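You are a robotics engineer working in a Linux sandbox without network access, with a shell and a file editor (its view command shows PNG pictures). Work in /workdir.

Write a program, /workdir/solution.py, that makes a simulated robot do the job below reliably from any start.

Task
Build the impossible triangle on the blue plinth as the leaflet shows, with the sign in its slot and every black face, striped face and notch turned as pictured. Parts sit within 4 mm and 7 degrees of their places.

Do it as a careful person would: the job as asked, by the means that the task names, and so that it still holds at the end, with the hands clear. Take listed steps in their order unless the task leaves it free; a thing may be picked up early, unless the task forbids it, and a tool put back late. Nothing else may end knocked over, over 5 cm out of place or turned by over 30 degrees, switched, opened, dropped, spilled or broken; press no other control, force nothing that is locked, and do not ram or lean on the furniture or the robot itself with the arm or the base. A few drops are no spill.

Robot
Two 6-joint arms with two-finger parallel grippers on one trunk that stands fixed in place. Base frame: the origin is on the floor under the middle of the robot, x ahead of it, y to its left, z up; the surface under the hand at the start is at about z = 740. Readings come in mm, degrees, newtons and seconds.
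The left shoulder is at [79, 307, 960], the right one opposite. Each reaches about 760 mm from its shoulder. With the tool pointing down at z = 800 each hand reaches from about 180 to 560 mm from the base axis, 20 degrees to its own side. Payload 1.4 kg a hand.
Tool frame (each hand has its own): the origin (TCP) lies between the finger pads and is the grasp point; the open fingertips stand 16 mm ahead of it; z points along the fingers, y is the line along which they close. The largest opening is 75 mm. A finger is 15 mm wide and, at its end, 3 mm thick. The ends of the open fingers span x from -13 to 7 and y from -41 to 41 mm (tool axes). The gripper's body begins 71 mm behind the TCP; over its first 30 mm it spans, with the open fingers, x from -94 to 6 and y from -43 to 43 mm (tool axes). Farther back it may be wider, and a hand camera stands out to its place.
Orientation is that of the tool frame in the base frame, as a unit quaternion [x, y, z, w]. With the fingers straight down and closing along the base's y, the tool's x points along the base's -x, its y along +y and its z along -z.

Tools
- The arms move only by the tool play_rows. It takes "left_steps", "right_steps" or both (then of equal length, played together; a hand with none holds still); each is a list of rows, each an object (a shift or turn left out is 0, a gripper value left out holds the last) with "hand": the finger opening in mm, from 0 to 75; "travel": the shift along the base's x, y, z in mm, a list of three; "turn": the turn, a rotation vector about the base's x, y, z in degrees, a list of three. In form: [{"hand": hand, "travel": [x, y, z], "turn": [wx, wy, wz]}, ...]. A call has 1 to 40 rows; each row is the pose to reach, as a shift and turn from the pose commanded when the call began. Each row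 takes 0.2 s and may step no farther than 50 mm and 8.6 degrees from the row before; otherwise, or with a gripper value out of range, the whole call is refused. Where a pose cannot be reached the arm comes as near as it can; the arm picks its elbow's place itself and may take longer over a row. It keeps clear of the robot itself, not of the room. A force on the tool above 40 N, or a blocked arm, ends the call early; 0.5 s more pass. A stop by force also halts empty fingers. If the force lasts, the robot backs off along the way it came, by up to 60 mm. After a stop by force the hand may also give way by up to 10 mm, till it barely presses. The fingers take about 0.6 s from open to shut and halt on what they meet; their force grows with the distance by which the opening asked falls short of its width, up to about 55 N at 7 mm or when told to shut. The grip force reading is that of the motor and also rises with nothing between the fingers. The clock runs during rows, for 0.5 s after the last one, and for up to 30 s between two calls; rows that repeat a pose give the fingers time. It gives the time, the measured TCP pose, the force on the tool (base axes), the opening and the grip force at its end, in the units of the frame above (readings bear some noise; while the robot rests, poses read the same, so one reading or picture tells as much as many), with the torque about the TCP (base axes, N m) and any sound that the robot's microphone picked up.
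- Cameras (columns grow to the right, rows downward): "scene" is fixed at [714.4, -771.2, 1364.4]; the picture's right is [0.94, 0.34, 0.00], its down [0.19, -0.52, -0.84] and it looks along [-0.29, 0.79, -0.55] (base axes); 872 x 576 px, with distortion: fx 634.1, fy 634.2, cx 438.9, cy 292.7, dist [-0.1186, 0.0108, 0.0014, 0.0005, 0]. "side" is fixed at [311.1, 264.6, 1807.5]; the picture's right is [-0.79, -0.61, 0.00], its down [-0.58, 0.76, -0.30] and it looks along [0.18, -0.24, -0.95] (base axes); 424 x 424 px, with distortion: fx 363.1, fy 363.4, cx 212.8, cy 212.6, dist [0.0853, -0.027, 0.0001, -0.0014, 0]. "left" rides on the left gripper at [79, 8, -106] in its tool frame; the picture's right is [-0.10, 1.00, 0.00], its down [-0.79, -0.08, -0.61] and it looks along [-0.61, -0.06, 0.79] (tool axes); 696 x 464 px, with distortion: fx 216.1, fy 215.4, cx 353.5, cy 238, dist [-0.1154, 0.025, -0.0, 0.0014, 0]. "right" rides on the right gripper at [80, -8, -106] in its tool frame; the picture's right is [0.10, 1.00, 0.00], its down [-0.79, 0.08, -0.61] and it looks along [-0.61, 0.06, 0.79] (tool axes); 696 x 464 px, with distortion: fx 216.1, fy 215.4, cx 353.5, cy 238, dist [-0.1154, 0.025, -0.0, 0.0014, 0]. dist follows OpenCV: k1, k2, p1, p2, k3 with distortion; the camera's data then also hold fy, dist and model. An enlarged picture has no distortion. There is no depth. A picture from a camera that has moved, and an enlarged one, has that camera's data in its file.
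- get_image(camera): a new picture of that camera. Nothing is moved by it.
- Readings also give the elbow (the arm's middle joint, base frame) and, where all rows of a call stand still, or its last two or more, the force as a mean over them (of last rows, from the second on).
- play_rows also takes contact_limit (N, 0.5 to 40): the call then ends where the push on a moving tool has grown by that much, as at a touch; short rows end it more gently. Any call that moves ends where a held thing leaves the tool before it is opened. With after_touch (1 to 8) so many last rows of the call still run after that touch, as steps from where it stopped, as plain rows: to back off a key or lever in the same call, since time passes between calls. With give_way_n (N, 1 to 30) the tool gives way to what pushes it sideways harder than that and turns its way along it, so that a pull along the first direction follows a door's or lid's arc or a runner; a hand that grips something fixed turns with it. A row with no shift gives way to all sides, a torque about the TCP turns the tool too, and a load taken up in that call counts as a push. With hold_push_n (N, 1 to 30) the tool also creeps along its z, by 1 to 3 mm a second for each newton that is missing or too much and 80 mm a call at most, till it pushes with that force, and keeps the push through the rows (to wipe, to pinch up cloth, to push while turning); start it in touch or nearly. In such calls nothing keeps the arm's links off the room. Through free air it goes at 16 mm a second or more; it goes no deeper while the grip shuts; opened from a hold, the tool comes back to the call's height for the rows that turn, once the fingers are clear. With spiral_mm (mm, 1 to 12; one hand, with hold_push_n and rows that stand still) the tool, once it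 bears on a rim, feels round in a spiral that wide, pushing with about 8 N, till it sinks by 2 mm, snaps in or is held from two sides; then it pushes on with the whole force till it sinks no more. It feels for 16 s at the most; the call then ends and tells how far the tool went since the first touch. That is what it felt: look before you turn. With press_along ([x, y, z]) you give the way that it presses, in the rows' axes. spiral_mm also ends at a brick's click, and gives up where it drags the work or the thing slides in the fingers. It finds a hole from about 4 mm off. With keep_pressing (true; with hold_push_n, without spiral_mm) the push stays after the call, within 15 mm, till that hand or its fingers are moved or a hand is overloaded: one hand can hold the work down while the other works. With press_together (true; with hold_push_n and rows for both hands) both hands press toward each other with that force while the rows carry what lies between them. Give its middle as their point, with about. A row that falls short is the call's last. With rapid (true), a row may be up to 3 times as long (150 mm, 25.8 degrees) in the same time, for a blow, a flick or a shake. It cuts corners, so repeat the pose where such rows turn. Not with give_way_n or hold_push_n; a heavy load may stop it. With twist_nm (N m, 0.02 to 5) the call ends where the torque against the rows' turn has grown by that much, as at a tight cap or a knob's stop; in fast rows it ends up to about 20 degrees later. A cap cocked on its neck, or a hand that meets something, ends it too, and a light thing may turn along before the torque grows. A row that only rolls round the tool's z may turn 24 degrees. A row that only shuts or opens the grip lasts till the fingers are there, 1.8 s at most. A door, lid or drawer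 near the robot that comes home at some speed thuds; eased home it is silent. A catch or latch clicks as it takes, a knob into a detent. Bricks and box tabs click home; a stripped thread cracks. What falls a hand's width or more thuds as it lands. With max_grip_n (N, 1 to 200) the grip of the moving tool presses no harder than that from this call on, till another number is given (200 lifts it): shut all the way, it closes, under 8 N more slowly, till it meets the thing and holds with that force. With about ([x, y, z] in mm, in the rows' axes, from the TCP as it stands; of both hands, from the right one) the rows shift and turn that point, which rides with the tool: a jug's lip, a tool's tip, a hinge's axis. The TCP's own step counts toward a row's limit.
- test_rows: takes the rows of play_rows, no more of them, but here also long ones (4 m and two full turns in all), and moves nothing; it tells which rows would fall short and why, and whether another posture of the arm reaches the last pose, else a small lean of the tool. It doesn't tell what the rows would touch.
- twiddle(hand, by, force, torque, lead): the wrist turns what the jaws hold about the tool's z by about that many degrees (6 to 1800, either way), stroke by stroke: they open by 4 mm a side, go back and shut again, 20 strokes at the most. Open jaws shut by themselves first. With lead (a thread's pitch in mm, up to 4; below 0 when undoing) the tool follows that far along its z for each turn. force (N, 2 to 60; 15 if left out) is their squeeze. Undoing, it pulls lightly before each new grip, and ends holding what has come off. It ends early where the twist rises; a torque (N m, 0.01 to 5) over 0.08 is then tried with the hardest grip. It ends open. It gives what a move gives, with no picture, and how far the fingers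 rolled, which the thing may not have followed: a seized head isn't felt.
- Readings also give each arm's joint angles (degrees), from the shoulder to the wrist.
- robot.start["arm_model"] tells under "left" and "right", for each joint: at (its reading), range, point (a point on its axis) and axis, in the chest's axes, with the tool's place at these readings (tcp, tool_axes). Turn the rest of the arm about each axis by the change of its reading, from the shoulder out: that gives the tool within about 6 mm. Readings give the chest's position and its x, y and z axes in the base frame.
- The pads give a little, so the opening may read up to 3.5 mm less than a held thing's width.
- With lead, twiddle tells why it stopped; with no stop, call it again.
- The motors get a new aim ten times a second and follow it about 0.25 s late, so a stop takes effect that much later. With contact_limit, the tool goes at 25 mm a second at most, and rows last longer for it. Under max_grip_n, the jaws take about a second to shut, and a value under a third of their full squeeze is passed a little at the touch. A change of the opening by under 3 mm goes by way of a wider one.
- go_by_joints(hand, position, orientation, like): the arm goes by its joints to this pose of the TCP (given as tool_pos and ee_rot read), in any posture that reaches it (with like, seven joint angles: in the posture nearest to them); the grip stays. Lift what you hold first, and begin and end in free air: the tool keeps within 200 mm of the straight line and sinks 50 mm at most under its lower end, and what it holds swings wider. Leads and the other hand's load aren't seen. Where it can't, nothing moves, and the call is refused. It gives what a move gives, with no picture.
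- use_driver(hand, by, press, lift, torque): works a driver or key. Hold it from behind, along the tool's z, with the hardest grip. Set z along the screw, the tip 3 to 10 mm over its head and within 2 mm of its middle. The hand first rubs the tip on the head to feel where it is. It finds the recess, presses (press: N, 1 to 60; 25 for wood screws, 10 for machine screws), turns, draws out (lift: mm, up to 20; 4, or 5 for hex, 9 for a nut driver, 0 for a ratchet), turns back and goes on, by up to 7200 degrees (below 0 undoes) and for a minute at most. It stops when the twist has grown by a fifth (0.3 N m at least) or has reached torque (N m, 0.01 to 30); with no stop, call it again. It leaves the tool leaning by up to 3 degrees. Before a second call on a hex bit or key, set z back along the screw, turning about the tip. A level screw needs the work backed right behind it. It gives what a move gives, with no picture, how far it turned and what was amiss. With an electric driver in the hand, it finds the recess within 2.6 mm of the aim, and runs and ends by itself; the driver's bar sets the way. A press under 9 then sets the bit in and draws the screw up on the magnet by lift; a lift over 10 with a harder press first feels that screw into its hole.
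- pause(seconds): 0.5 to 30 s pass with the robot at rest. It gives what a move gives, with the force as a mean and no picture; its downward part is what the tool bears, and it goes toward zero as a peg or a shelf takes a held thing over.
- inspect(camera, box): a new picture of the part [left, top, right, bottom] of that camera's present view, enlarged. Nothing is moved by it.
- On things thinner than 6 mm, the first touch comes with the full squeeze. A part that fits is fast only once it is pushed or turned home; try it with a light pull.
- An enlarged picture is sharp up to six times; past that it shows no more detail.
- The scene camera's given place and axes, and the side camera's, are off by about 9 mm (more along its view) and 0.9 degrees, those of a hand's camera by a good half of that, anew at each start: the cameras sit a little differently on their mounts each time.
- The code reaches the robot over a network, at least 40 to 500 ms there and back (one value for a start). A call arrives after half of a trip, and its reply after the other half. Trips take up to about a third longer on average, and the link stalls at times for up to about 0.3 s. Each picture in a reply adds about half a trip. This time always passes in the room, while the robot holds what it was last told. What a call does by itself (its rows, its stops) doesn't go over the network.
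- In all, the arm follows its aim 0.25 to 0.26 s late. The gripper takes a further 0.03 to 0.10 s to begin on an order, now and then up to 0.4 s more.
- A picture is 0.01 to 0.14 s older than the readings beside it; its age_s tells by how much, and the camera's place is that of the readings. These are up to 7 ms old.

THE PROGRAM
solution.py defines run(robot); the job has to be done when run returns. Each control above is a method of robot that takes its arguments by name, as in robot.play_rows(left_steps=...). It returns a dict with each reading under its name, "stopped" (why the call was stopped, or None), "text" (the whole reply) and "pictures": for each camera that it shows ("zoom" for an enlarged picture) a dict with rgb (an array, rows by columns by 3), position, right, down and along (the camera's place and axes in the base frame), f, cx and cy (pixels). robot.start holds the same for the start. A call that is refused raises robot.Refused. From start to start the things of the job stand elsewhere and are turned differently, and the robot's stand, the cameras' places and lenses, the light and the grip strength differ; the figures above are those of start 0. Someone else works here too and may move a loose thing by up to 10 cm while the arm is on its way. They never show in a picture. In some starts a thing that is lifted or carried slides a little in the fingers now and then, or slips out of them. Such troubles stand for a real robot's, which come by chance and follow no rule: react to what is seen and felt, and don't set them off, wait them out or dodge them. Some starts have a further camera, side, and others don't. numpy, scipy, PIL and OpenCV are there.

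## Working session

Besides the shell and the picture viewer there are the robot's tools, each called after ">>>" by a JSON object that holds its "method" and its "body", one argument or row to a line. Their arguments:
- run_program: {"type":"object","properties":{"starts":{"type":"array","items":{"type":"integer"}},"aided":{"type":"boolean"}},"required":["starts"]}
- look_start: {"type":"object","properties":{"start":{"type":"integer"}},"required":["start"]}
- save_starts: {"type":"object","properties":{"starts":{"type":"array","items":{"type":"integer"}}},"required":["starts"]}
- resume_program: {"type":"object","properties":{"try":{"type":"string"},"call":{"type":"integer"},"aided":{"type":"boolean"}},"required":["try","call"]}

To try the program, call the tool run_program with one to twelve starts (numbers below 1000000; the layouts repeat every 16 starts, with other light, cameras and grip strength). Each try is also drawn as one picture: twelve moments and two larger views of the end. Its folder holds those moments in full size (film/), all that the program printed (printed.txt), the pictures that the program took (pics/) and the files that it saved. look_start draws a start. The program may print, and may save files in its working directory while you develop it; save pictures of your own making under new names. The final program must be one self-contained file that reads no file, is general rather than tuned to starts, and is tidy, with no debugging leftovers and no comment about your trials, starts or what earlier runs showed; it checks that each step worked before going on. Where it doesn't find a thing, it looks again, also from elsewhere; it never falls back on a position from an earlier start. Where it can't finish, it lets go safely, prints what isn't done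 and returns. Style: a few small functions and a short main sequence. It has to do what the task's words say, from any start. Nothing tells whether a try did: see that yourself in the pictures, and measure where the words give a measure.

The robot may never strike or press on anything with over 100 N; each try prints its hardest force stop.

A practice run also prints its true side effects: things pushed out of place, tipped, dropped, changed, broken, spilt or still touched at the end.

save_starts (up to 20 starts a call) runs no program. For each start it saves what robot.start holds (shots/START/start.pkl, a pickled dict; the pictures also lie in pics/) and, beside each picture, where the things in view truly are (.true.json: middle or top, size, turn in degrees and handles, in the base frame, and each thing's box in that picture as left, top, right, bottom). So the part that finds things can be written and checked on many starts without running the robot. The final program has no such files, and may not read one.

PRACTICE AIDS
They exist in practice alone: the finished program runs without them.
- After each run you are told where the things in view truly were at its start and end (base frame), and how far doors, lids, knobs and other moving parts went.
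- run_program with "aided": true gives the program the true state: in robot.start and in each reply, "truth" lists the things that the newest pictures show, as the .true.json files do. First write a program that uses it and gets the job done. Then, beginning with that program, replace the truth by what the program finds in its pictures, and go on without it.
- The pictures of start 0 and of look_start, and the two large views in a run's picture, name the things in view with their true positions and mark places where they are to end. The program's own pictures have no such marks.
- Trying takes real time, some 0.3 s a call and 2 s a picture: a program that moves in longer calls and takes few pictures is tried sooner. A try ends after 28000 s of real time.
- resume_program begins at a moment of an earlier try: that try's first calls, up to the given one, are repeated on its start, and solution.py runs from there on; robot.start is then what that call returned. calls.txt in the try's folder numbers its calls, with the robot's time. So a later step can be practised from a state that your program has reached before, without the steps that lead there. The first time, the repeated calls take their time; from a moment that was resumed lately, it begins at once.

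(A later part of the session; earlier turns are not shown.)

View /workdir/view/scenes1.png

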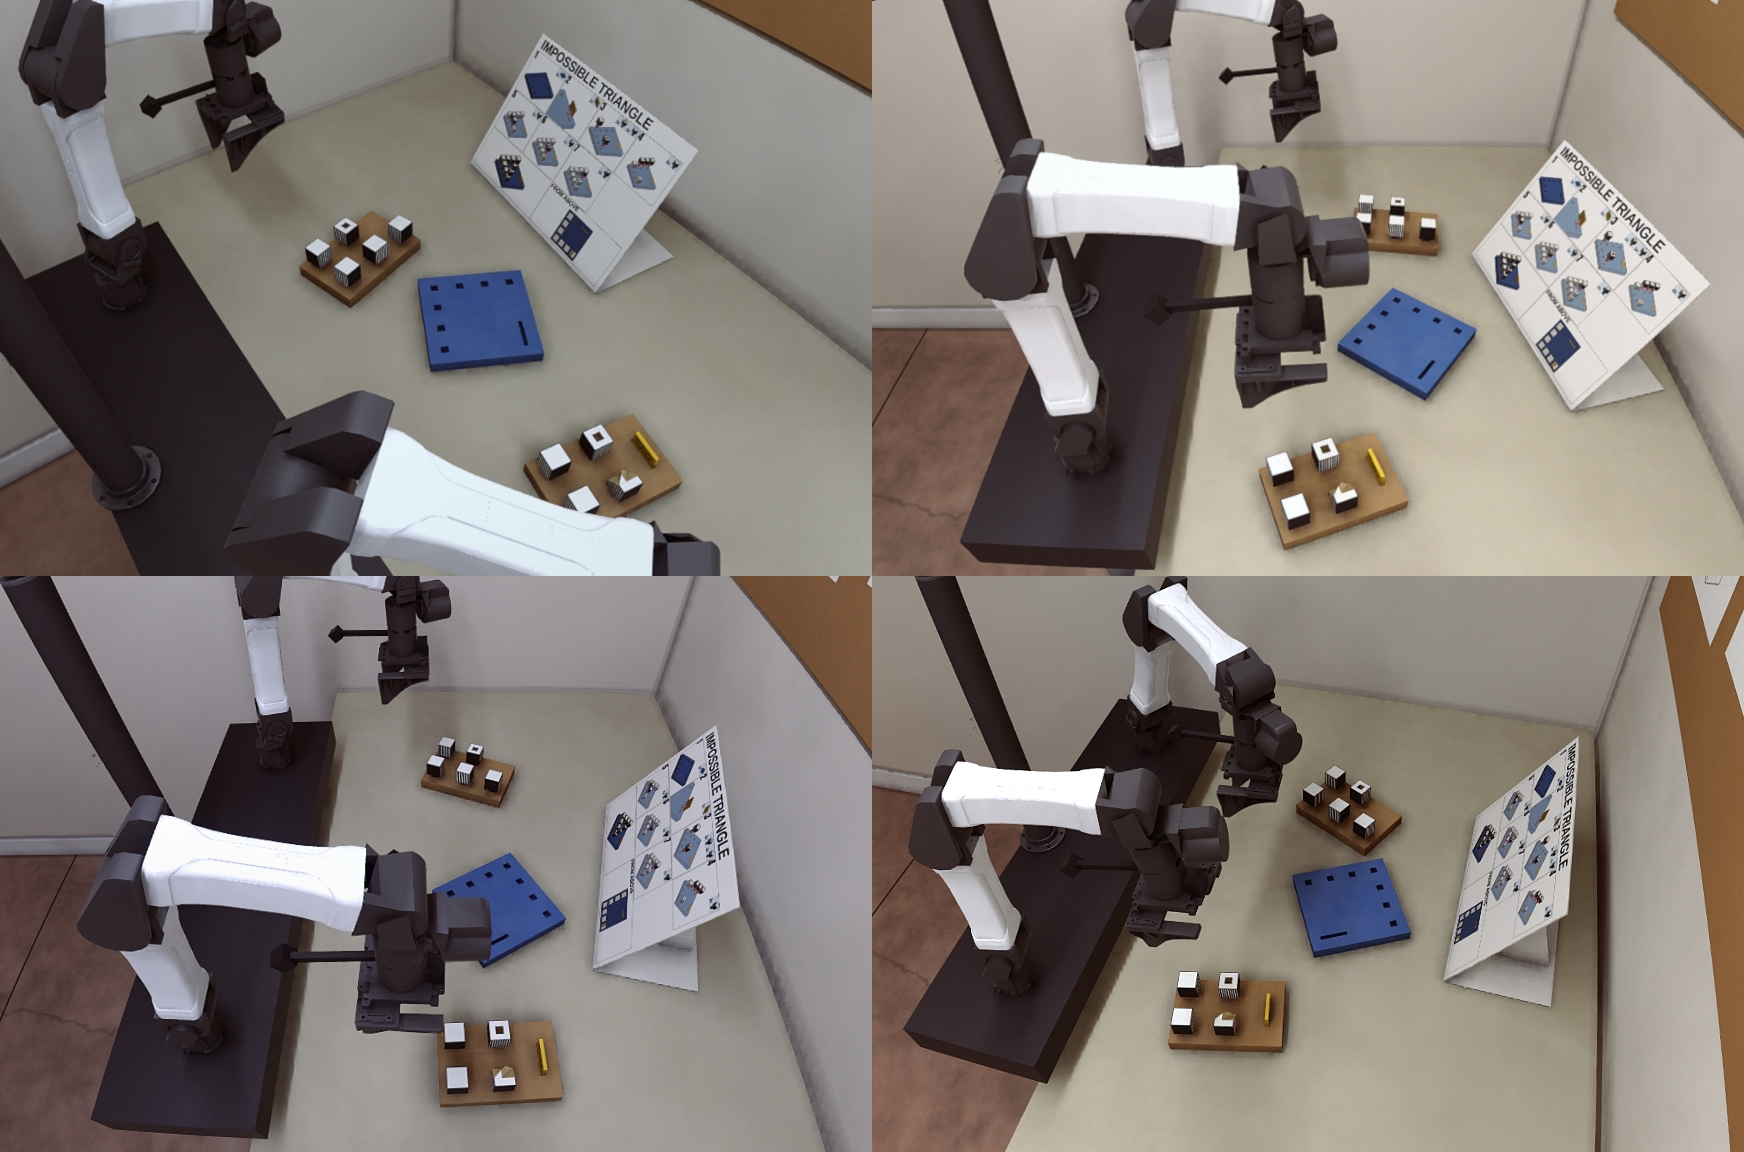

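View /workdir/view/scenes3.png

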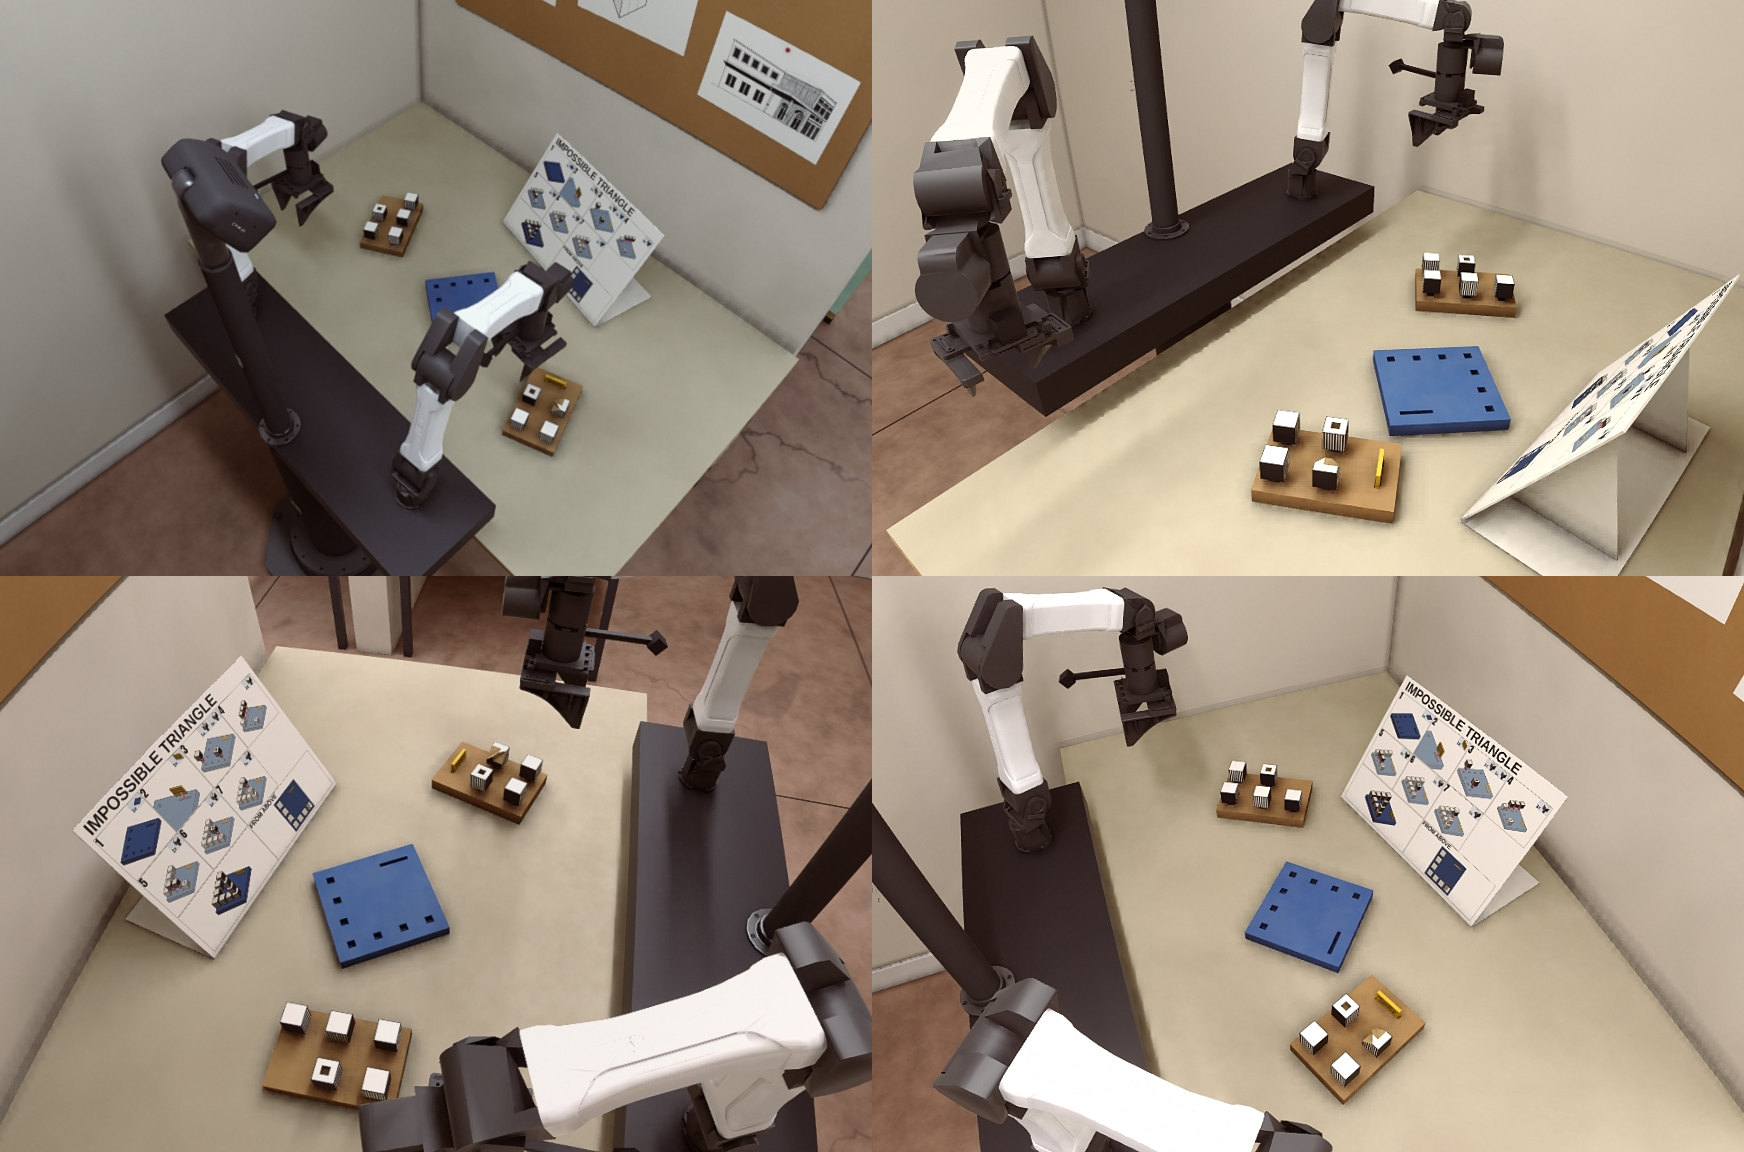

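```bash
cd /workdir && cat > solution.py <<'E'
import numpy as np, pickle
from PIL import Image
def run(robot):
    boxes={'all':[465,30,705,295],'a':[500,50,600,135],'b':[570,90,690,200],'c':[480,95,580,200],'d':[535,150,635,275],
      'h1':[295,205,425,310],'h2':[520,410,685,520],'pl':[410,265,550,375]}
    for k,b in boxes.items():
        r=robot.inspect(camera='scene',box=b)
        p=r['pictures']['zoom']
        print(k,r['text'],{a:(v if a!='rgb' else v.shape) for a,v in p.items()})
        Image.fromarray(p['rgb']).save(f'z_{k}.png')
E
```

```text
(no output)
```

>>> {"method": "run_program", "body": {
  "starts": [4],
  "aided": true
}}

```text
start 4: the program ran to its end; ended at 7 s after 8 calls; force stops 0; side effects: none; picture: runs/003_start4/film.png
truly, at the start (base frame, mm): plinth middle [535.0, 12.0, 752.0], turned -119.0 degrees; plain cube middle [395.0, 196.0, 779.0], turned -75.0 degrees; socket cube middle [509.0, -286.0, 779.0], turned -11.0 degrees; plain cube middle [377.0, 264.0, 779.0], turned 15.0 degrees; plain cube middle [440.0, -273.0, 779.0], turned -101.0 degrees; plain cube middle [462.0, 215.0, 779.0], turned 15.0 degrees; plain cube middle [427.0, -342.0, 779.0], turned -101.0 degrees; plain cube middle [527.0, 232.0, 779.0], turned -75.0 degrees; socket cube middle [444.0, 282.0, 779.0], turned -75.0 degrees; notched cube middle [496.0, -355.0, 779.0], turned -101.0 degrees; title sign middle [569.0, -333.0, 768.0], turned -101.0 degrees; cube holder middle [451.0, 248.0, 752.0], turned -75.0 degrees; sign holder middle [501.0, -320.0, 752.0], turned -101.0 degrees
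truly, at the end (base frame, mm): plinth middle [535.0, 12.0, 752.0], turned -119.0 degrees; plain cube middle [395.0, 196.0, 779.0], turned -75.0 degrees; socket cube middle [509.0, -286.0, 779.0], turned -11.0 degrees; plain cube middle [377.0, 264.0, 779.0], turned 15.0 degrees; plain cube middle [440.0, -273.0, 779.0], turned -101.0 degrees; plain cube middle [462.0, 215.0, 779.0], turned 15.0 degrees; plain cube middle [427.0, -342.0, 779.0], turned -101.0 degrees; plain cube middle [527.0, 232.0, 779.0], turned -75.0 degrees; socket cube middle [444.0, 282.0, 779.0], turned -75.0 degrees; notched cube middle [496.0, -355.0, 779.0], turned -101.0 degrees; title sign middle [569.0, -333.0, 768.0], turned -101.0 degrees; cube holder middle [451.0, 248.0, 752.0], turned -75.0 degrees; sign holder middle [501.0, -320.0, 752.0], turned -101.0 degrees
all 2.09 times; it has an f, cx and cy of its own {'position': array([  30.8, -529.2, 1648.2]), 'right': array([ 0.8123, -0.5833,  0.    ]), 'down': array([-0.4376, -0.6093, -0.6612]), 'along': array([ 0.3857,  0.5371, -0.7502]), 'f': 1432.9, 'cx': 119.2, 'cy': 572.2, 'age_s': 0.019, 'rgb': (577, 872, 3)}
a 6.44 times; it has an f, cx and cy of its own {'position': array([  30.8, -529.2, 1648.2]), 'right': array([ 0.8123, -0.5833,  0.    ]), 'down': array([-0.4376, -0.6093, -0.6612]), 'along': array([ 0.3857,  0.5371, -0.7502]), 'f': 4409.2, 'cx': -293.4, 'cy': 1601.4, 'age_s': 0.031, 'rgb': (577, 872, 3)}
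b 5.00 times; it has an f, cx and cy of its own {'position': array([  30.8, -529.2, 1648.2]), 'right': array([ 0.8123, -0.5833,  0.    ]), 'down': array([-0.4376, -0.6093, -0.6612]), 'along': array([ 0.3857,  0.5371, -0.7502]), 'f': 3423.0, 'cx': -539.9, 'cy': 1044.1, 'age_s': 0.022, 'rgb': (577, 872, 3)}
c 5.34 times; it has an f, cx and cy of its own {'position': array([  30.8, -529.2, 1648.2]), 'right': array([ 0.8123, -0.5833,  0.    ]), 'down': array([-0.4376, -0.6093, -0.6612]), 'along': array([ 0.3857,  0.5371, -0.7502]), 'f': 3656.2, 'cx': -57.1, 'cy': 1074.0, 'age_s': 0.018, 'rgb': (577, 872, 3)}
d 4.53 times; it has an f, cx and cy of its own {'position': array([  30.8, -529.2, 1648.2]), 'right': array([ 0.8123, -0.5833,  0.    ]), 'down': array([-0.4376, -0.6093, -0.6612]), 'along': array([ 0.3857,  0.5371, -0.7502]), 'f': 3101.2, 'cx': -233.6, 'cy': 657.3, 'age_s': 0.02, 'rgb': (577, 872, 3)}
h1 5.45 times; it has an f, cx and cy of its own {'position': array([  30.8, -529.2, 1648.2]), 'right': array([ 0.8123, -0.5833,  0.    ]), 'down': array([-0.4376, -0.6093, -0.6612]), 'along': array([ 0.3857,  0.5371, -0.7502]), 'f': 3732.8, 'cx': 869.6, 'cy': 482.1, 'age_s': 0.045, 'rgb': (577, 872, 3)}
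h2 4.98 times; it has an f, cx and cy of its own {'position': array([  30.8, -529.2, 1648.2]), 'right': array([ 0.8123, -0.5833,  0.    ]), 'down': array([-0.4376, -0.6093, -0.6612]), 'along': array([ 0.3857,  0.5371, -0.7502]), 'f': 3409.9, 'cx': -397.6, 'cy': -586.9, 'age_s': 0.03, 'rgb': (577, 872, 3)}
pl 5.22 times; it has an f, cx and cy of its own {'position': array([  30.8, -529.2, 1648.2]), 'right': array([ 0.8123, -0.5833,  0.    ]), 'down': array([-0.4376, -0.6093, -0.6612]), 'along': array([ 0.3857,  0.5371, -0.7502]), 'f': 3574.1, 'cx': 220.3, 'cy': 145.3, 'age_s': 0.042, 'rgb': (577, 872, 3)}
```

```bash
cd /workdir && ls -R runs/003_start4 | head -70; cat runs/003_start4/calls.txt; cat > dev/mont.py <<'E'
import sys,numpy as np
from PIL import Image
out=sys.argv[1];cols=int(sys.argv[2]);sc=float(sys.argv[3])
ims=[Image.open(f).convert('RGB') for f in sys.argv[4:]]
ims=[i.resize((int(i.width*sc),int(i.height*sc)),Image.LANCZOS) for i in ims]
w=max(i.width for i in ims);h=max(i.height for i in ims)
rows=(len(ims)+cols-1)//cols
M=Image.new('RGB',(w*cols,h*rows))
for k,i in enumerate(ims): M.paste(i,(k%cols*w,k//cols*h))
M.save(out)
E
cd runs/003_start4; python3 ../../dev/mont.py ../../view/a.png 2 1 z_a.png z_b.png z_c.png z_d.png; python3 ../../dev/mont.py ../../view/b.png 2 1 z_h1.png z_h2.png z_pl.png z_all.png
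```

```text
runs/003_start4:
calls.txt
film
film.png
pics
printed.txt
solution.py
z_a.png
z_all.png
z_b.png
z_c.png
z_d.png
z_h1.png
z_h2.png
z_pl.png

runs/003_start4/film:
00_0s.png
01_0s.png
02_0s.png
03_6s.png
04_6s.png
05_6s.png
06_6s.png
07_6s.png
08_6s.png
09_7s.png
10_7s.png
11_7s.png

runs/003_start4/pics:
000_left.json
000_left.png
000_right.json
000_right.png
000_scene.json
000_scene.png
000_side.json
000_side.png
001_zoom.json
001_zoom.png
002_zoom.json
002_zoom.png
003_zoom.json
003_zoom.png
004_zoom.json
004_zoom.png
005_zoom.json
005_zoom.png
006_zoom.json
006_zoom.png
007_zoom.json
007_zoom.png
009_zoom.json
009_zoom.png
1 0.3 s inspect
2 1.2 s inspect
3 2.1 s inspect
4 3.1 s inspect
5 4.0 s inspect
6 5.0 s inspect
7 5.9 s inspect
8 6.8 s inspect
```

View /workdir/view/a.png

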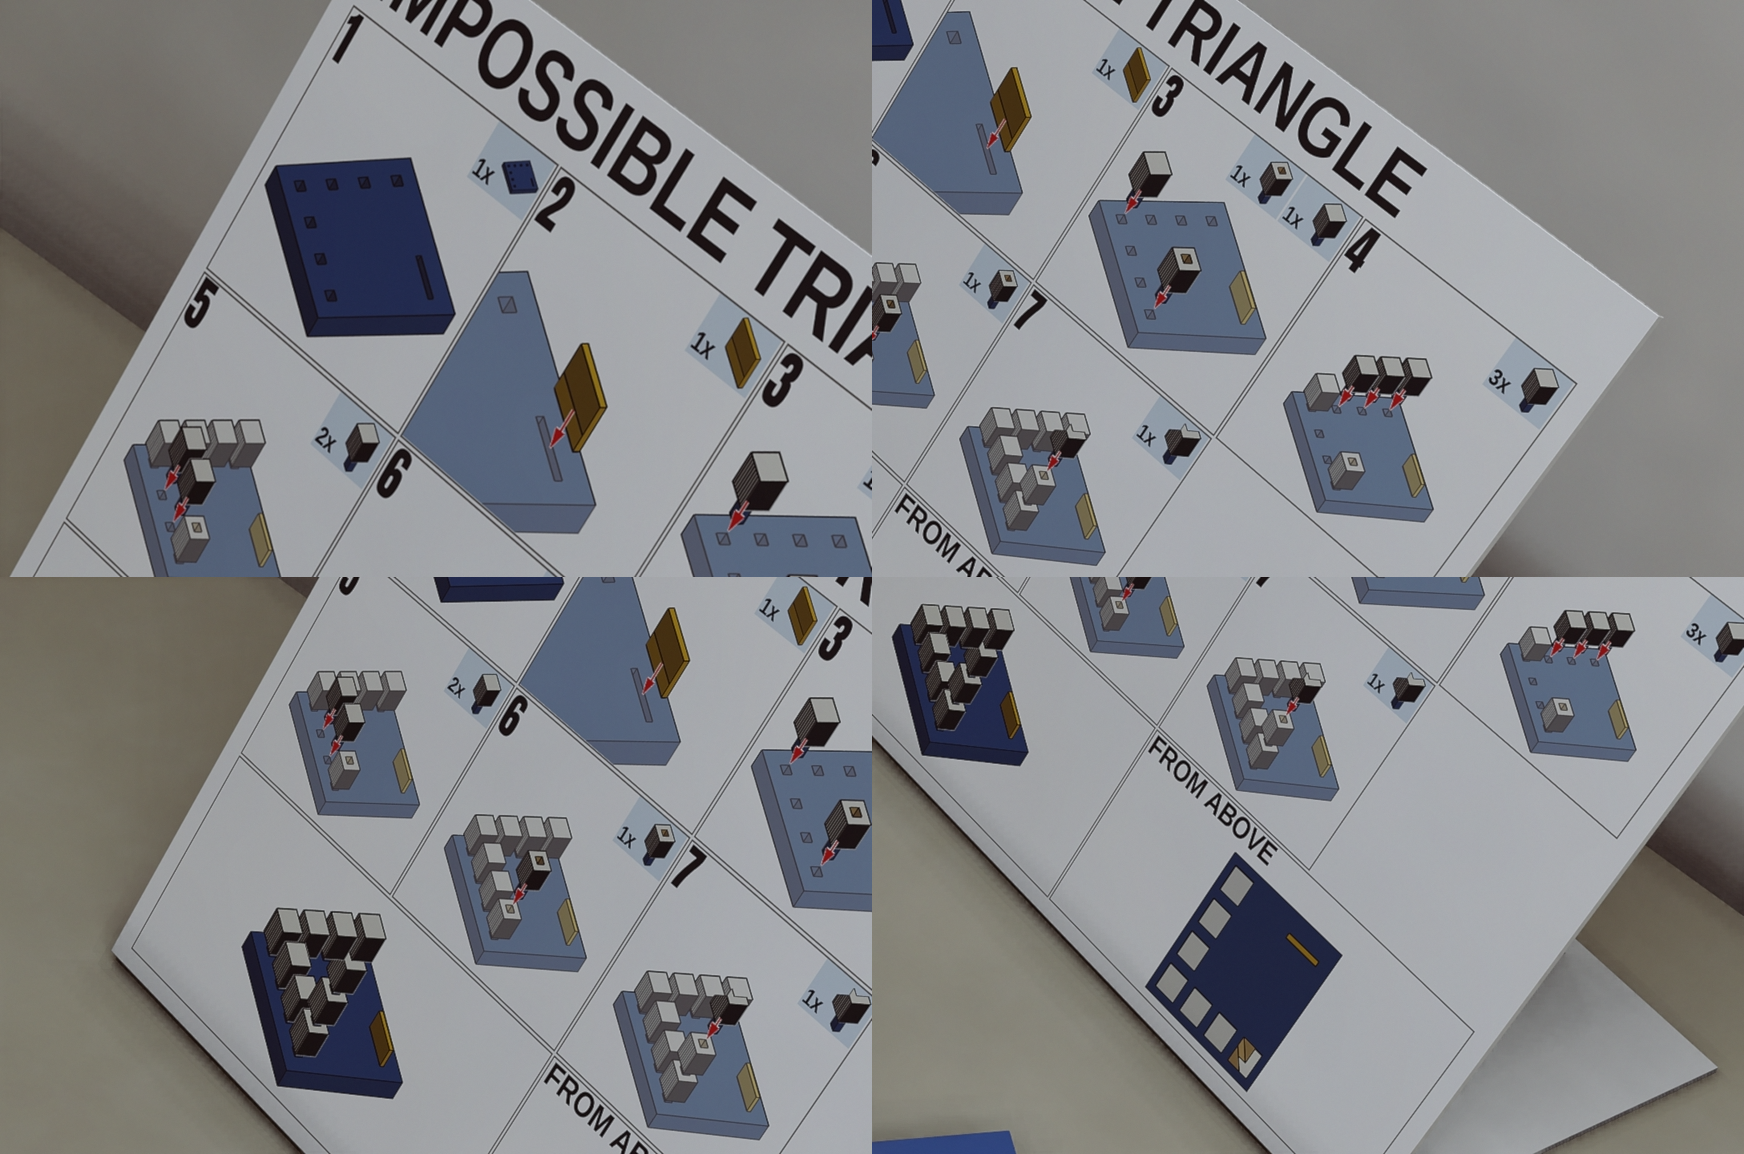

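View /workdir/view/b.png

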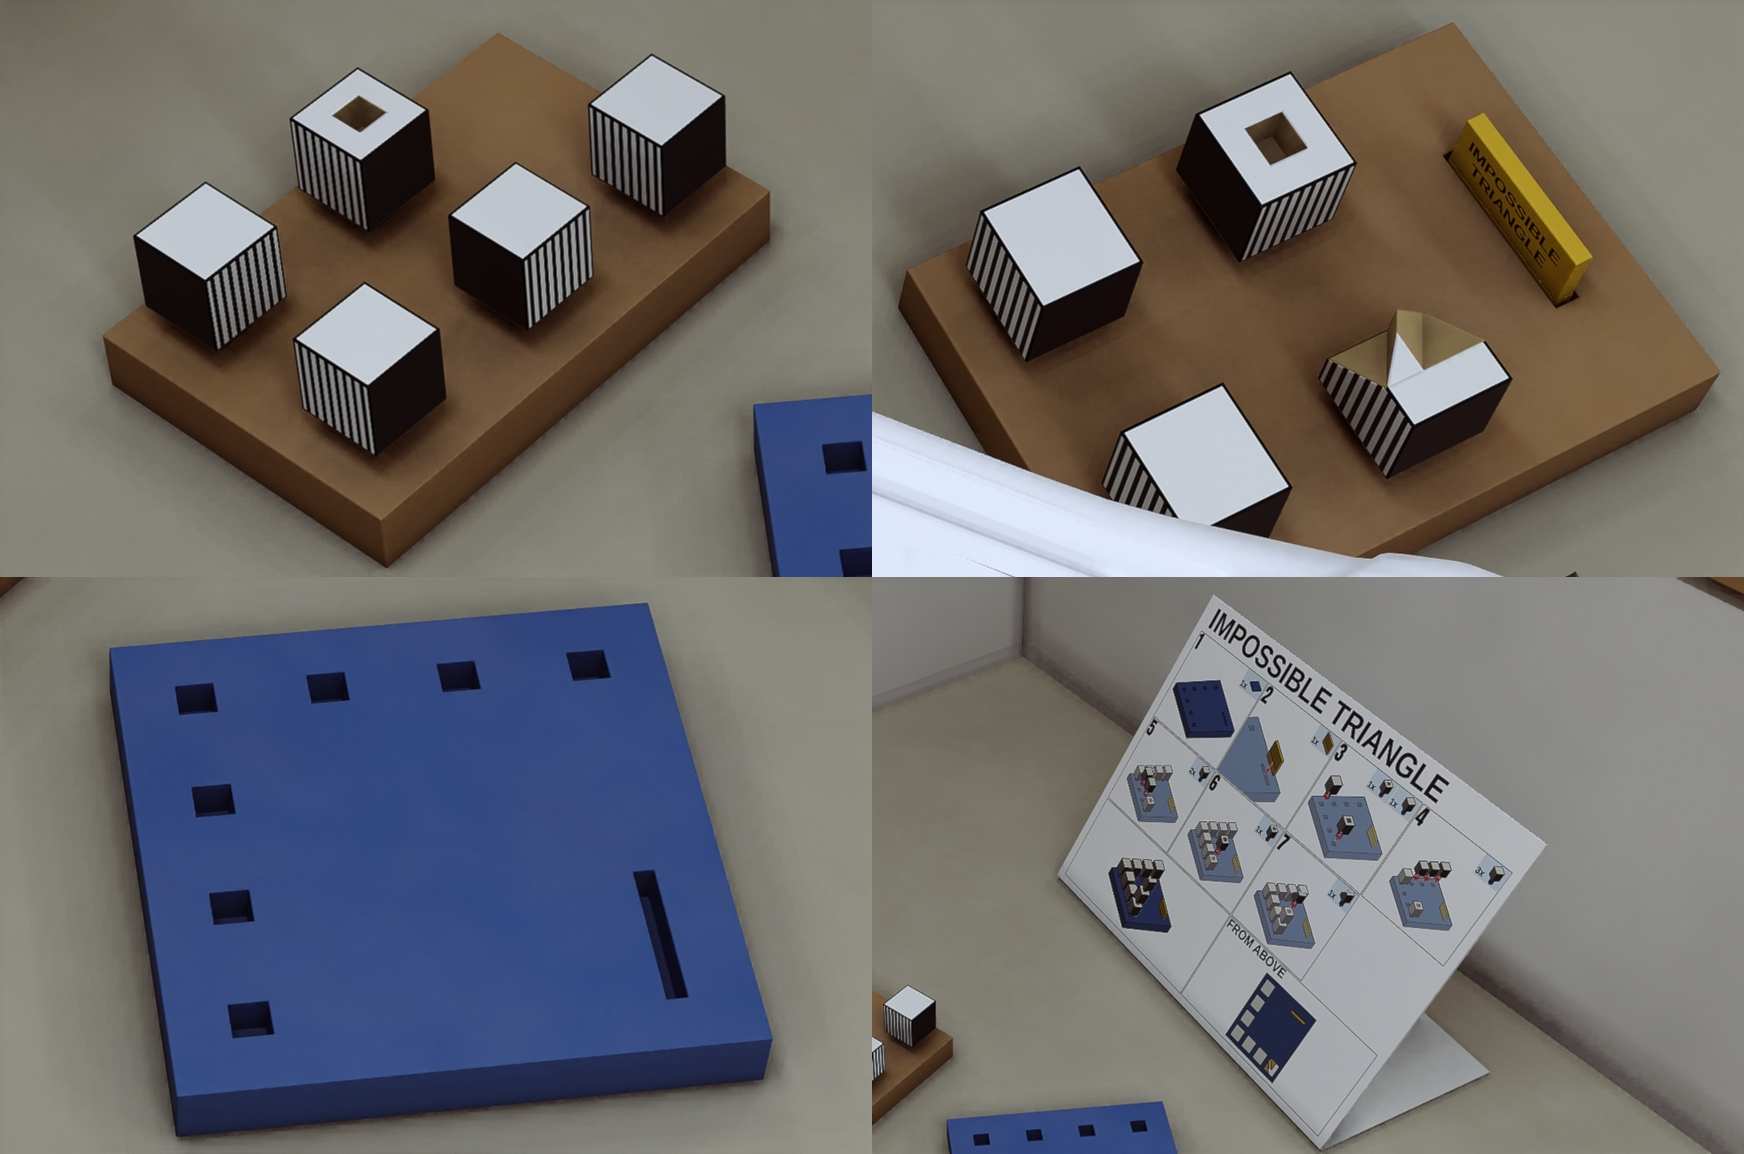

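```bash
cd /workdir && cat > dev/base.py <<'E'
import numpy as np, pickle, os
from scipy.spatial.transform import Rotation as Rot
from PIL import Image
np.set_printoptions(precision=2,suppress=True,linewidth=200)
def down(h,pitch=0):
    return Rot.from_euler('z',h,degrees=True).as_matrix()@Rot.from_euler('y',-pitch,degrees=True).as_matrix()@np.diag([-1.,1,-1])
class A:
    def __init__(s,robot,side): s.r=robot;s.side=side;s.last=robot.start
    @property
    def p(s): return np.array(s.last[s.side+'_tool_pos'])
    @property
    def R(s): return Rot.from_quat(s.last[s.side+'_ee_rot']).as_matrix()
    def play(s,rows,**k):
        s.last=s.r.play_rows(**{s.side+'_steps':rows},**k);return s.last
    def rel(s,d,w=(0,0,0),hand=None,step=30,hold=0,**k):
        d=np.array(d,float);w=np.array(w,float)
        n=int(max(1,np.ceil(np.linalg.norm(d)/step),np.ceil(np.linalg.norm(w)/8)))
        rows=[dict(travel=list(d*(i+1)/n),turn=list(w*(i+1)/n)) for i in range(n)]
        rows+=[dict(rows[-1]) for _ in range(hold)]
        if hand is not None:
            for r in rows:r['hand']=hand
        return s.play(rows,**k)
    def to(s,p,R,**k):
        r=s.rel(np.array(p)-s.p,Rot.from_matrix(R@s.R.T).as_rotvec(degrees=True),**k)
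        print(s.side,'to',np.array(p),'err',s.p-p,Rot.from_matrix(s.R@R.T).as_rotvec(degrees=True),'F',r[s.side+'_force'],r['stopped'],r['time'])
        return r
def save(name,r):
    pickle.dump(dict(r),open(name+'.pkl','wb'))
E
cat dev/base.py > solution.py; cat >> solution.py <<'E'
def run(robot):
    L=A(robot,'left');R=A(robot,'right')
    print(os.getcwd(),os.listdir('.'), dir(robot))
    print(robot.start['truth'])
    r=R.to([500,-320,880],down(-11))
    print(r['text']);print(r.keys(),r['pictures'].keys())
    for i in range(3):R.to([500,-320,880],down(-11))
    r=robot.get_image(camera='right');save('r0',r);print(r['text'],r.keys())
    r=robot.inspect(camera='right',box=[230,130,480,300]);save('r1',r)
    for i in range(3):L.to([560,60,960],down(0,25))
    r=robot.get_image(camera='left');save('l0',r)
    for i in range(3):L.to([520,30,860],down(-29))
    r=robot.get_image(camera='left');save('l1',r)
    r=robot.inspect(camera='left',box=[180,80,530,310]);save('l2',r)
    for ax in range(3):
        for sg in (1,-1):
            for i in range(8):
                d=np.zeros(3);d[ax]=sg
                p=L.p;R0=L.R;r=L.rel(d);print(d,L.p-p,Rot.from_matrix(L.R@R0.T).as_rotvec(degrees=True),r['left_force'],r['left_joint angles'])
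E
```

```text
(no output)
```

>>> {"method": "run_program", "body": {
  "starts": [4],
  "aided": true
}}

```text
start 4: the program ran to its end; ended at 75 s after 63 calls; force stops 0; side effects: none; picture: runs/004_start4/film.png
truly, at the start (base frame, mm): plinth middle [535.0, 12.0, 752.0], turned -119.0 degrees; plain cube middle [395.0, 196.0, 779.0], turned -75.0 degrees; socket cube middle [509.0, -286.0, 779.0], turned -11.0 degrees; plain cube middle [377.0, 264.0, 779.0], turned 15.0 degrees; plain cube middle [440.0, -273.0, 779.0], turned -101.0 degrees; plain cube middle [462.0, 215.0, 779.0], turned 15.0 degrees; plain cube middle [427.0, -342.0, 779.0], turned -101.0 degrees; plain cube middle [527.0, 232.0, 779.0], turned -75.0 degrees; socket cube middle [444.0, 282.0, 779.0], turned -75.0 degrees; notched cube middle [496.0, -355.0, 779.0], turned -101.0 degrees; title sign middle [569.0, -333.0, 768.0], turned -101.0 degrees; cube holder middle [451.0, 248.0, 752.0], turned -75.0 degrees; sign holder middle [501.0, -320.0, 752.0], turned -101.0 degrees
truly, at the end (base frame, mm): plinth middle [535.0, 12.0, 752.0], turned -119.0 degrees; plain cube middle [395.0, 196.0, 779.0], turned -75.0 degrees; socket cube middle [509.0, -286.0, 779.0], turned -11.0 degrees; plain cube middle [377.0, 264.0, 779.0], turned 15.0 degrees; plain cube middle [440.0, -273.0, 779.0], turned -101.0 degrees; plain cube middle [462.0, 215.0, 779.0], turned 15.0 degrees; plain cube middle [427.0, -342.0, 779.0], turned -101.0 degrees; plain cube middle [527.0, 232.0, 779.0], turned -75.0 degrees; socket cube middle [444.0, 282.0, 779.0], turned -75.0 degrees; notched cube middle [496.0, -355.0, 779.0], turned -101.0 degrees; title sign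 middle [569.0, -333.0, 768.0], turned -101.0 degrees; sign holder middle [501.0, -320.0, 752.0], turned -101.0 degrees; cube holder middle [451.0, 248.0, 752.0], turned -75.0 degrees; leaflet middle [863.0, 139.0, 873.0], turned -96.0 degrees
. 0.] [2.4, -2.1, 1.3] [25.4, 53.7, 0.0, 35.5, 72.3, 98.6, 20.7]
[ 0. -1.  0.] [-0.1 -0.3  0.1] [0. 0. 0.] [1.8, -0.9, 0.6] [25.4, 53.7, 0.0, 35.4, 72.3, 98.6, 20.7]
[ 0. -1.  0.] [ 0.3 -0.7  1.6] [-0.1  -0.24 -0.14] [-0.8, 1.3, -1.1] [25.5, 53.8, 0.0, 34.8, 72.6, 98.6, 20.7]
[ 0. -1.  0.] [ 0.5 -1.   2. ] [-0.12 -0.33 -0.02] [-2.0, 1.3, -1.0] [25.6, 53.8, 0.0, 34.4, 72.7, 98.6, 20.7]
[ 0. -1.  0.] [ 0.  -0.8  1.6] [-0.09  0.   -0.13] [-5.0, 2.8, -2.0] [25.7, 53.9, 0.0, 33.9, 72.9, 98.6, 20.8]
[ 0. -1.  0.] [ 0.4 -0.2  0.7] [-0.   -0.11 -0.  ] [-1.7, 1.2, -0.7] [25.7, 53.9, 0.0, 33.7, 73.0, 98.6, 20.8]
[ 0. -1.  0.] [ 0.8 -0.8  3.8] [-0.26 -0.46  0.07] [-4.2, 2.3, -2.2] [25.7, 54.1, 0.0, 32.6, 73.5, 98.6, 20.8]
[ 0. -1.  0.] [-0.3 -1.3  0.9] [0. 0. 0.] [-3.4, 2.0, -0.8] [25.8, 54.2, 0.0, 32.2, 73.6, 98.6, 20.9]
[0. 0. 1.] [-0.2  0.1  0.1] [0. 0. 0.] [-3.3, 2.1, -1.5] [25.8, 54.2, 0.0, 32.2, 73.7, 98.6, 20.9]
[0. 0. 1.] [ 0.9 -0.4  2.1] [-0.12 -0.11 -0.02] [-2.5, 1.7, -1.5] [25.8, 54.8, 0.0, 30.5, 74.7, 98.6, 20.9]
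[0. 0. 1.] [-0.4  0.2  0.7] [0.12 0.11 0.02] [-2.4, 1.8, -1.6] [25.8, 55.1, 0.0, 29.8, 75.2, 98.6, 20.9]
[0. 0. 1.] [ 0.9 -0.5  1.1] [-0.12 -0.11 -0.02] [-2.7, 1.2, -1.3] [25.8, 55.9, 0.0, 28.0, 76.1, 98.6, 20.9]
[0. 0. 1.] [-0.3 -0.1  0.9] [0. 0. 0.] [-3.4, 1.5, -1.0] [25.8, 56.1, 0.0, 27.3, 76.6, 98.6, 20.9]
[0. 0. 1.] [-0.5  0.2  1.4] [ 0.02  0.11 -0.11] [-2.6, 1.2, -1.1] [25.9, 56.2, 0.0, 26.9, 76.9, 98.6, 20.9]
[0. 0. 1.] [0.  0.1 1.1] [-0.   -0.11  0.  ] [-3.1, 1.4, -0.3] [25.9, 56.2, 0.0, 26.6, 77.2, 98.6, 20.9]
[0. 0. 1.] [-0.3  0.3  1. ] [0. 0. 0.] [-3.0, 2.4, -0.2] [25.9, 56.4, 0.0, 26.1, 77.6, 98.6, 20.9]
[ 0.  0. -1.] [ 0.1 -0.1 -0.3] [0. 0. 0.] [0.2, 0.7, 0.5] [25.9, 56.2, 0.0, 26.5, 77.3, 98.6, 20.9]
[ 0.  0. -1.] [-0.7  0.  -3.4] [0.12 0.22 0.02] [1.4, -0.1, -0.5] [25.9, 56.0, 0.0, 27.6, 76.8, 98.6, 20.9]
[ 0.  0. -1.] [ 0.2 -0.1  0. ] [0. 0. 0.] [2.6, -2.3, 1.9] [25.9, 56.0, 0.0, 27.6, 76.7, 98.6, 20.9]
[ 0.  0. -1.] [ 0.   0.3 -1.9] [ 0.    0.11 -0.  ] [-2.4, 1.9, -0.7] [25.8, 56.0, 0.0, 28.0, 76.5, 98.6, 20.9]
[ 0.  0. -1.] [ 0.  -0.3 -3.2] [0.1  0.24 0.14] [-3.0, 1.5, -1.5] [25.9, 55.9, 0.0, 29.0, 75.8, 98.6, 21.0]
[ 0.  0. -1.] [ 0.5 -0.5 -1.3] [ 0.02 -0.13 -0.12] [2.3, -0.4, 1.5] [25.9, 55.7, 0.0, 29.6, 75.3, 98.6, 21.0]
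[ 0.  0. -1.] [ 0.   0.  -0.1] [0.   0.13 0.  ] [1.5, -0.7, 0.8] [25.9, 55.7, 0.0, 29.6, 75.3, 98.6, 21.0]
[ 0.  0. -1.] [ 0.3 -0.2 -1.3] [0. 0. 0.] [1.0, -0.3, 1.1] [25.9, 55.7, 0.0, 30.0, 74.9, 98.6, 21.0]
```

```bash
cd /workdir; sed -n '1p;3,75p' runs/004_start4/printed.txt | cut -c1-400; ls runs/004_start4 runs/004_start4/pics; python3 dev/mont.py view/a.png 2 1 $(ls runs/004_start4/pics/*.png | grep -v 000_ | head -6)
```

```text
/workdir/runs/004_start4 ['.link', 'solution.py', 'printed.txt', 'pics'] ['Refused', '__class__', '__delattr__', '__dict__', '__dir__', '__doc__', '__eq__', '__firstlineno__', '__format__', '__ge__', '__getattr__', '__getattribute__', '__getstate__', '__gt__', '__hash__', '__init__', '__init_subclass__', '__le__', '__lt__', '__module__', '__ne__', '__new__', '__reduce__', '__reduce_ex__', '__repr_
right to [ 500 -320  880] err [-0.6 -1.9  3.3] [ 0.21 -0.25  0.22] F [-6.3, 0.6, -1.0] None 3.2
time: 3.2
left_tool_pos: [297.0, 404.6, 961.9]
left_ee_rot: [-0.002, 1.0, 0.003, -0.002]
left_force: [-1.2, -0.5, 0.6]
left_ft_torque: [-0.01, -0.01, -0.02]
left_gripper_width: 74.8
left_grip_force: 0.0
left_joint angles: [-20.2, 6.2, 0.0, 102.2, 71.6, 90.5, -20.0]
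left_elbow: [105.8, 314.6, 1225.4]
right_tool_pos: [499.4, -321.9, 883.3]
right_ee_rot: [0.094, 0.996, 0.002, 0.002]
right_force: [-6.3, 0.6, -1.0]
right_ft_torque: [-0.06, -0.03, 0.06]
right_gripper_width: 75.0
right_grip_force: 0.0
right_joint angles: [-3.6, 52.7, 0.0, 50.1, 76.9, 89.8, 7.1]
right_elbow: [290.1, -313.9, 1120.8]
right joints allow a turn about the tool's z of: [110.0, -130.0]
chest position: [-0.0, -0.1, 959.8]
chest axes: [[1.0, 0.0, 0.0], [0.0, 1.0, 0.0], [0.0, 0.0, 1.0]]
dict_keys(['stopped', 'text', 'time', 'left_tool_pos', 'left_ee_rot', 'left_force', 'left_ft_torque', 'left_gripper_width', 'left_grip_force', 'left_joint angles', 'left_elbow', 'right_tool_pos', 'right_ee_rot', 'right_force', 'right_ft_torque', 'right_gripper_width', 'right_grip_force', 'right_joint angles', 'right_elbow', "right joints allow a turn about the tool's z of", 'chest position', 'ches
right to [ 500 -320  880] err [0.4 0.4 0.2] [-0.02 -0.23 -0.14] F [-6.5, 0.2, -0.5] None 4.3
right to [ 500 -320  880] err [ 0.3  0.5 -0.2] [ 0.    0.   -0.25] F [-4.2, -0.6, -1.4] None 5.5
right to [ 500 -320  880] err [ 0.6  0.9 -0.5] [ 0.02  0.23 -0.02] F [-4.2, -0.4, -1.0] None 6.6
taken dict_keys(['stopped', 'text', 'taken', 'truth', 'pictures'])
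left to [560  60 960] err [-19.8  26.9  13.1] [-0.51  0.76 -0.35] F [-1.3, 2.1, 1.5] None 11.7
left to [560  60 960] err [-19.1  25.2   3.3] [-0.22  1.57 -0.05] F [0.9, 1.2, 0.2] None 12.9
left to [560  60 960] err [-18.8  24.2  -2.7] [-0.11  2.04 -0.02] F [0.5, -0.9, -1.2] None 14.0
left to [520  30 860] err [20.1 52.8 96.3] [ -5.97 -22.17  27.81] F [-2.3, 1.2, -0.2] None 15.7
left to [520  30 860] err [15.6 53.  79.4] [ -4.22 -20.05  26.74] F [2.2, -1.4, -0.1] None 16.9
left to [520  30 860] err [16.  51.1 81.6] [ -4.76 -20.25  25.81] F [-1.1, 1.1, -1.2] None 18.2
[1. 0. 0.] [ 0.2 -0.1  0.6] [-0.   -0.13 -0.  ] [-1.5, 1.3, -0.3] [25.7, 61.9, 0.0, 18.8, 80.5, 98.7, 21.4]
[1. 0. 0.] [0.1 0.2 0. ] [0. 0. 0.] [0.3, 0.2, -1.0] [25.7, 61.9, 0.0, 18.7, 80.5, 98.7, 21.3]
[1. 0. 0.] [ 2.2 -1.3  7.9] [-0.61 -1.13  0.  ] [-1.3, 0.8, 0.1] [25.7, 61.7, 0.0, 17.5, 80.6, 98.7, 21.3]
[1. 0. 0.] [0. 0. 0.] [0. 0. 0.] [-0.4, 0.6, 0.7] [25.7, 61.7, 0.0, 17.5, 80.6, 98.7, 21.3]
[1. 0. 0.] [0. 0. 0.] [0. 0. 0.] [-0.6, 1.4, -0.2] [25.7, 61.7, 0.0, 17.5, 80.6, 98.7, 21.3]
[1. 0. 0.] [-0.4  0.7  0.9] [ 0.02 -0.02 -0.12] [-0.9, 0.0, 0.8] [25.7, 61.9, 0.0, 16.8, 81.1, 98.7, 21.2]
[1. 0. 0.] [ 0.9  0.1 -0.8] [ 0.02 -0.11 -0.11] [-1.3, 2.0, 0.3] [25.6, 62.0, 0.0, 16.7, 81.0, 98.7, 21.1]
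[1. 0. 0.] [ 0.1 -0.2  0.2] [-0.12 -0.11 -0.02] [-0.8, 0.1, 0.6] [25.6, 62.3, 0.0, 16.2, 81.2, 98.7, 21.1]
[-1.  0.  0.] [-0.7 -0.2 -1.3] [0.23 0.35 0.05] [1.1, -0.5, 1.1] [25.7, 62.7, 0.0, 15.5, 81.7, 98.7, 21.1]
[-1.  0.  0.] [ -4.    1.5 -12.1] [ 0.99  1.95 -0.04] [3.2, -0.9, -1.1] [25.7, 63.1, 0.0, 17.5, 81.5, 98.7, 21.1]
[-1.  0.  0.] [-1.2  0.8  0. ] [-0.12 -0.24 -0.02] [-2.4, 1.2, -1.9] [25.7, 59.3, 0.0, 25.0, 77.6, 98.7, 21.1]
[-1.  0.  0.] [ 0.8 -0.5  1.2] [-0.26 -0.33  0.07] [0.3, -0.3, -0.2] [25.7, 58.6, 0.0, 26.2, 76.6, 98.7, 21.1]
[-1.  0.  0.] [-1.   0.1  0.7] [0. 0. 0.] [2.8, -1.3, 1.0] [25.8, 57.8, 0.0, 27.6, 76.0, 98.7, 21.1]
[-1.  0.  0.] [-0.1 -0.2 -0.1] [ 0.02  0.   -0.11] [2.7, -2.2, 0.8] [25.8, 57.8, 0.0, 27.6, 76.0, 98.7, 21.1]
[-1.  0.  0.] [-1.4  0.6  0. ] [0. 0. 0.] [3.4, -1.3, 1.0] [25.8, 57.0, 0.0, 29.2, 75.3, 98.7, 21.1]
[-1.  0.  0.] [-1.1  0.3 -0.1] [0.   0.11 0.  ] [3.3, -2.6, 0.7] [25.8, 56.0, 0.0, 31.1, 74.4, 98.7, 21.1]
[0. 1. 0.] [0.  0.2 0.1] [-0.   -0.11 -0.  ] [4.7, -2.4, 1.5] [25.8, 55.8, 0.0, 31.4, 74.2, 98.7, 21.1]
[0. 1. 0.] [ 0.   0.8 -0.6] [-0.02  0.11  0.11] [2.7, -1.7, 0.8] [25.7, 55.8, 0.0, 31.4, 74.2, 98.7, 21.1]
[0. 1. 0.] [-0.6  0.8  0.5] [-0.   -0.11 -0.  ] [4.1, -2.7, 2.0] [25.7, 55.1, 0.0, 32.8, 73.6, 98.7, 21.1]
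[0. 1. 0.] [-0.6  0.6  0. ] [0. 0. 0.] [4.0, -1.5, 1.0] [25.6, 54.5, 0.0, 33.9, 73.0, 98.7, 21.1]
[0. 1. 0.] [ 0.3  0.8 -0.4] [0.   0.11 0.  ] [3.5, -0.4, -0.2] [25.6, 54.5, 0.0, 33.9, 73.0, 98.7, 20.9]
[0. 1. 0.] [0.1 0.2 0.1] [ 0.02 -0.11 -0.11] [2.0, -1.7, 0.6] [25.5, 54.5, 0.0, 33.9, 73.0, 98.7, 20.9]
[0. 1. 0.] [-0.7  0.4  0.3] [0. 0. 0.] [3.0, -1.5, 0.3] [25.5, 54.0, 0.0, 34.8, 72.6, 98.7, 20.8]
[0. 1. 0.] [0.  1.1 0.1] [0. 0. 0.] [3.3, -2.3, 0.6] [25.4, 53.7, 0.0, 35.5, 72.3, 98.6, 20.7]
[ 0. -1.  0.] [ 0.   0.  -0.1] [0. 0. 0.] [2.4, -2.1, 1.3] [25.4, 53.7, 0.0, 35.5, 72.3, 98.6, 20.7]
[ 0. -1.  0.] [-0.1 -0.3  0.1] [0. 0. 0.] [1.8, -0.9, 0.6] [25.4, 53.7, 0.0, 35.4, 72.3, 98.6, 20.7]
[ 0. -1.  0.] [ 0.3 -0.7  1.6] [-0.1  -0.24 -0.14] [-0.8, 1.3, -1.1] [25.5, 53.8, 0.0, 34.8, 72.6, 98.6, 20.7]
[ 0. -1.  0.] [ 0.5 -1.   2. ] [-0.12 -0.33 -0.02] [-2.0, 1.3, -1.0] [25.6, 53.8, 0.0, 34.4, 72.7, 98.6, 20.7]
[ 0. -1.  0.] [ 0.  -0.8  1.6] [-0.09  0.   -0.13] [-5.0, 2.8, -2.0] [25.7, 53.9, 0.0, 33.9, 72.9, 98.6, 20.8]
[ 0. -1.  0.] [ 0.4 -0.2  0.7] [-0.   -0.11 -0.  ] [-1.7, 1.2, -0.7] [25.7, 53.9, 0.0, 33.7, 73.0, 98.6, 20.8]
[ 0. -1.  0.] [ 0.8 -0.8  3.8] [-0.26 -0.46  0.07] [-4.2, 2.3, -2.2] [25.7, 54.1, 0.0, 32.6, 73.5, 98.6, 20.8]
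[ 0. -1.  0.] [-0.3 -1.3  0.9] [0. 0. 0.] [-3.4, 2.0, -0.8] [25.8, 54.2, 0.0, 32.2, 73.6, 98.6, 20.9]
[0. 0. 1.] [-0.2  0.1  0.1] [0. 0. 0.] [-3.3, 2.1, -1.5] [25.8, 54.2, 0.0, 32.2, 73.7, 98.6, 20.9]
[0. 0. 1.] [ 0.9 -0.4  2.1] [-0.12 -0.11 -0.02] [-2.5, 1.7, -1.5] [25.8, 54.8, 0.0, 30.5, 74.7, 98.6, 20.9]
[0. 0. 1.] [-0.4  0.2  0.7] [0.12 0.11 0.02] [-2.4, 1.8, -1.6] [25.8, 55.1, 0.0, 29.8, 75.2, 98.6, 20.9]
[0. 0. 1.] [ 0.9 -0.5  1.1] [-0.12 -0.11 -0.02] [-2.7, 1.2, -1.3] [25.8, 55.9, 0.0, 28.0, 76.1, 98.6, 20.9]
[0. 0. 1.] [-0.3 -0.1  0.9] [0. 0. 0.] [-3.4, 1.5, -1.0] [25.8, 56.1, 0.0, 27.3, 76.6, 98.6, 20.9]
[0. 0. 1.] [-0.5  0.2  1.4] [ 0.02  0.11 -0.11] [-2.6, 1.2, -1.1] [25.9, 56.2, 0.0, 26.9, 76.9, 98.6, 20.9]
[0. 0. 1.] [0.  0.1 1.1] [-0.   -0.11  0.  ] [-3.1, 1.4, -0.3] [25.9, 56.2, 0.0, 26.6, 77.2, 98.6, 20.9]
[0. 0. 1.] [-0.3  0.3  1. ] [0. 0. 0.] [-3.0, 2.4, -0.2] [25.9, 56.4, 0.0, 26.1, 77.6, 98.6, 20.9]
[ 0.  0. -1.] [ 0.1 -0.1 -0.3] [0. 0. 0.] [0.2, 0.7, 0.5] [25.9, 56.2, 0.0, 26.5, 77.3, 98.6, 20.9]
runs/004_start4:
calls.txt
film
film.png
l0.pkl
l1.pkl
l2.pkl
pics
printed.txt
r0.pkl
r1.pkl
solution.py

runs/004_start4/pics:
000_left.json
000_left.png
000_right.json
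000_right.png
000_scene.json
000_scene.png
000_side.json
000_side.png
006_right.json
006_right.png
007_zoom.json
007_zoom.png
012_left.json
012_left.png
017_left.json
017_left.png
018_zoom.json
018_zoom.png
```

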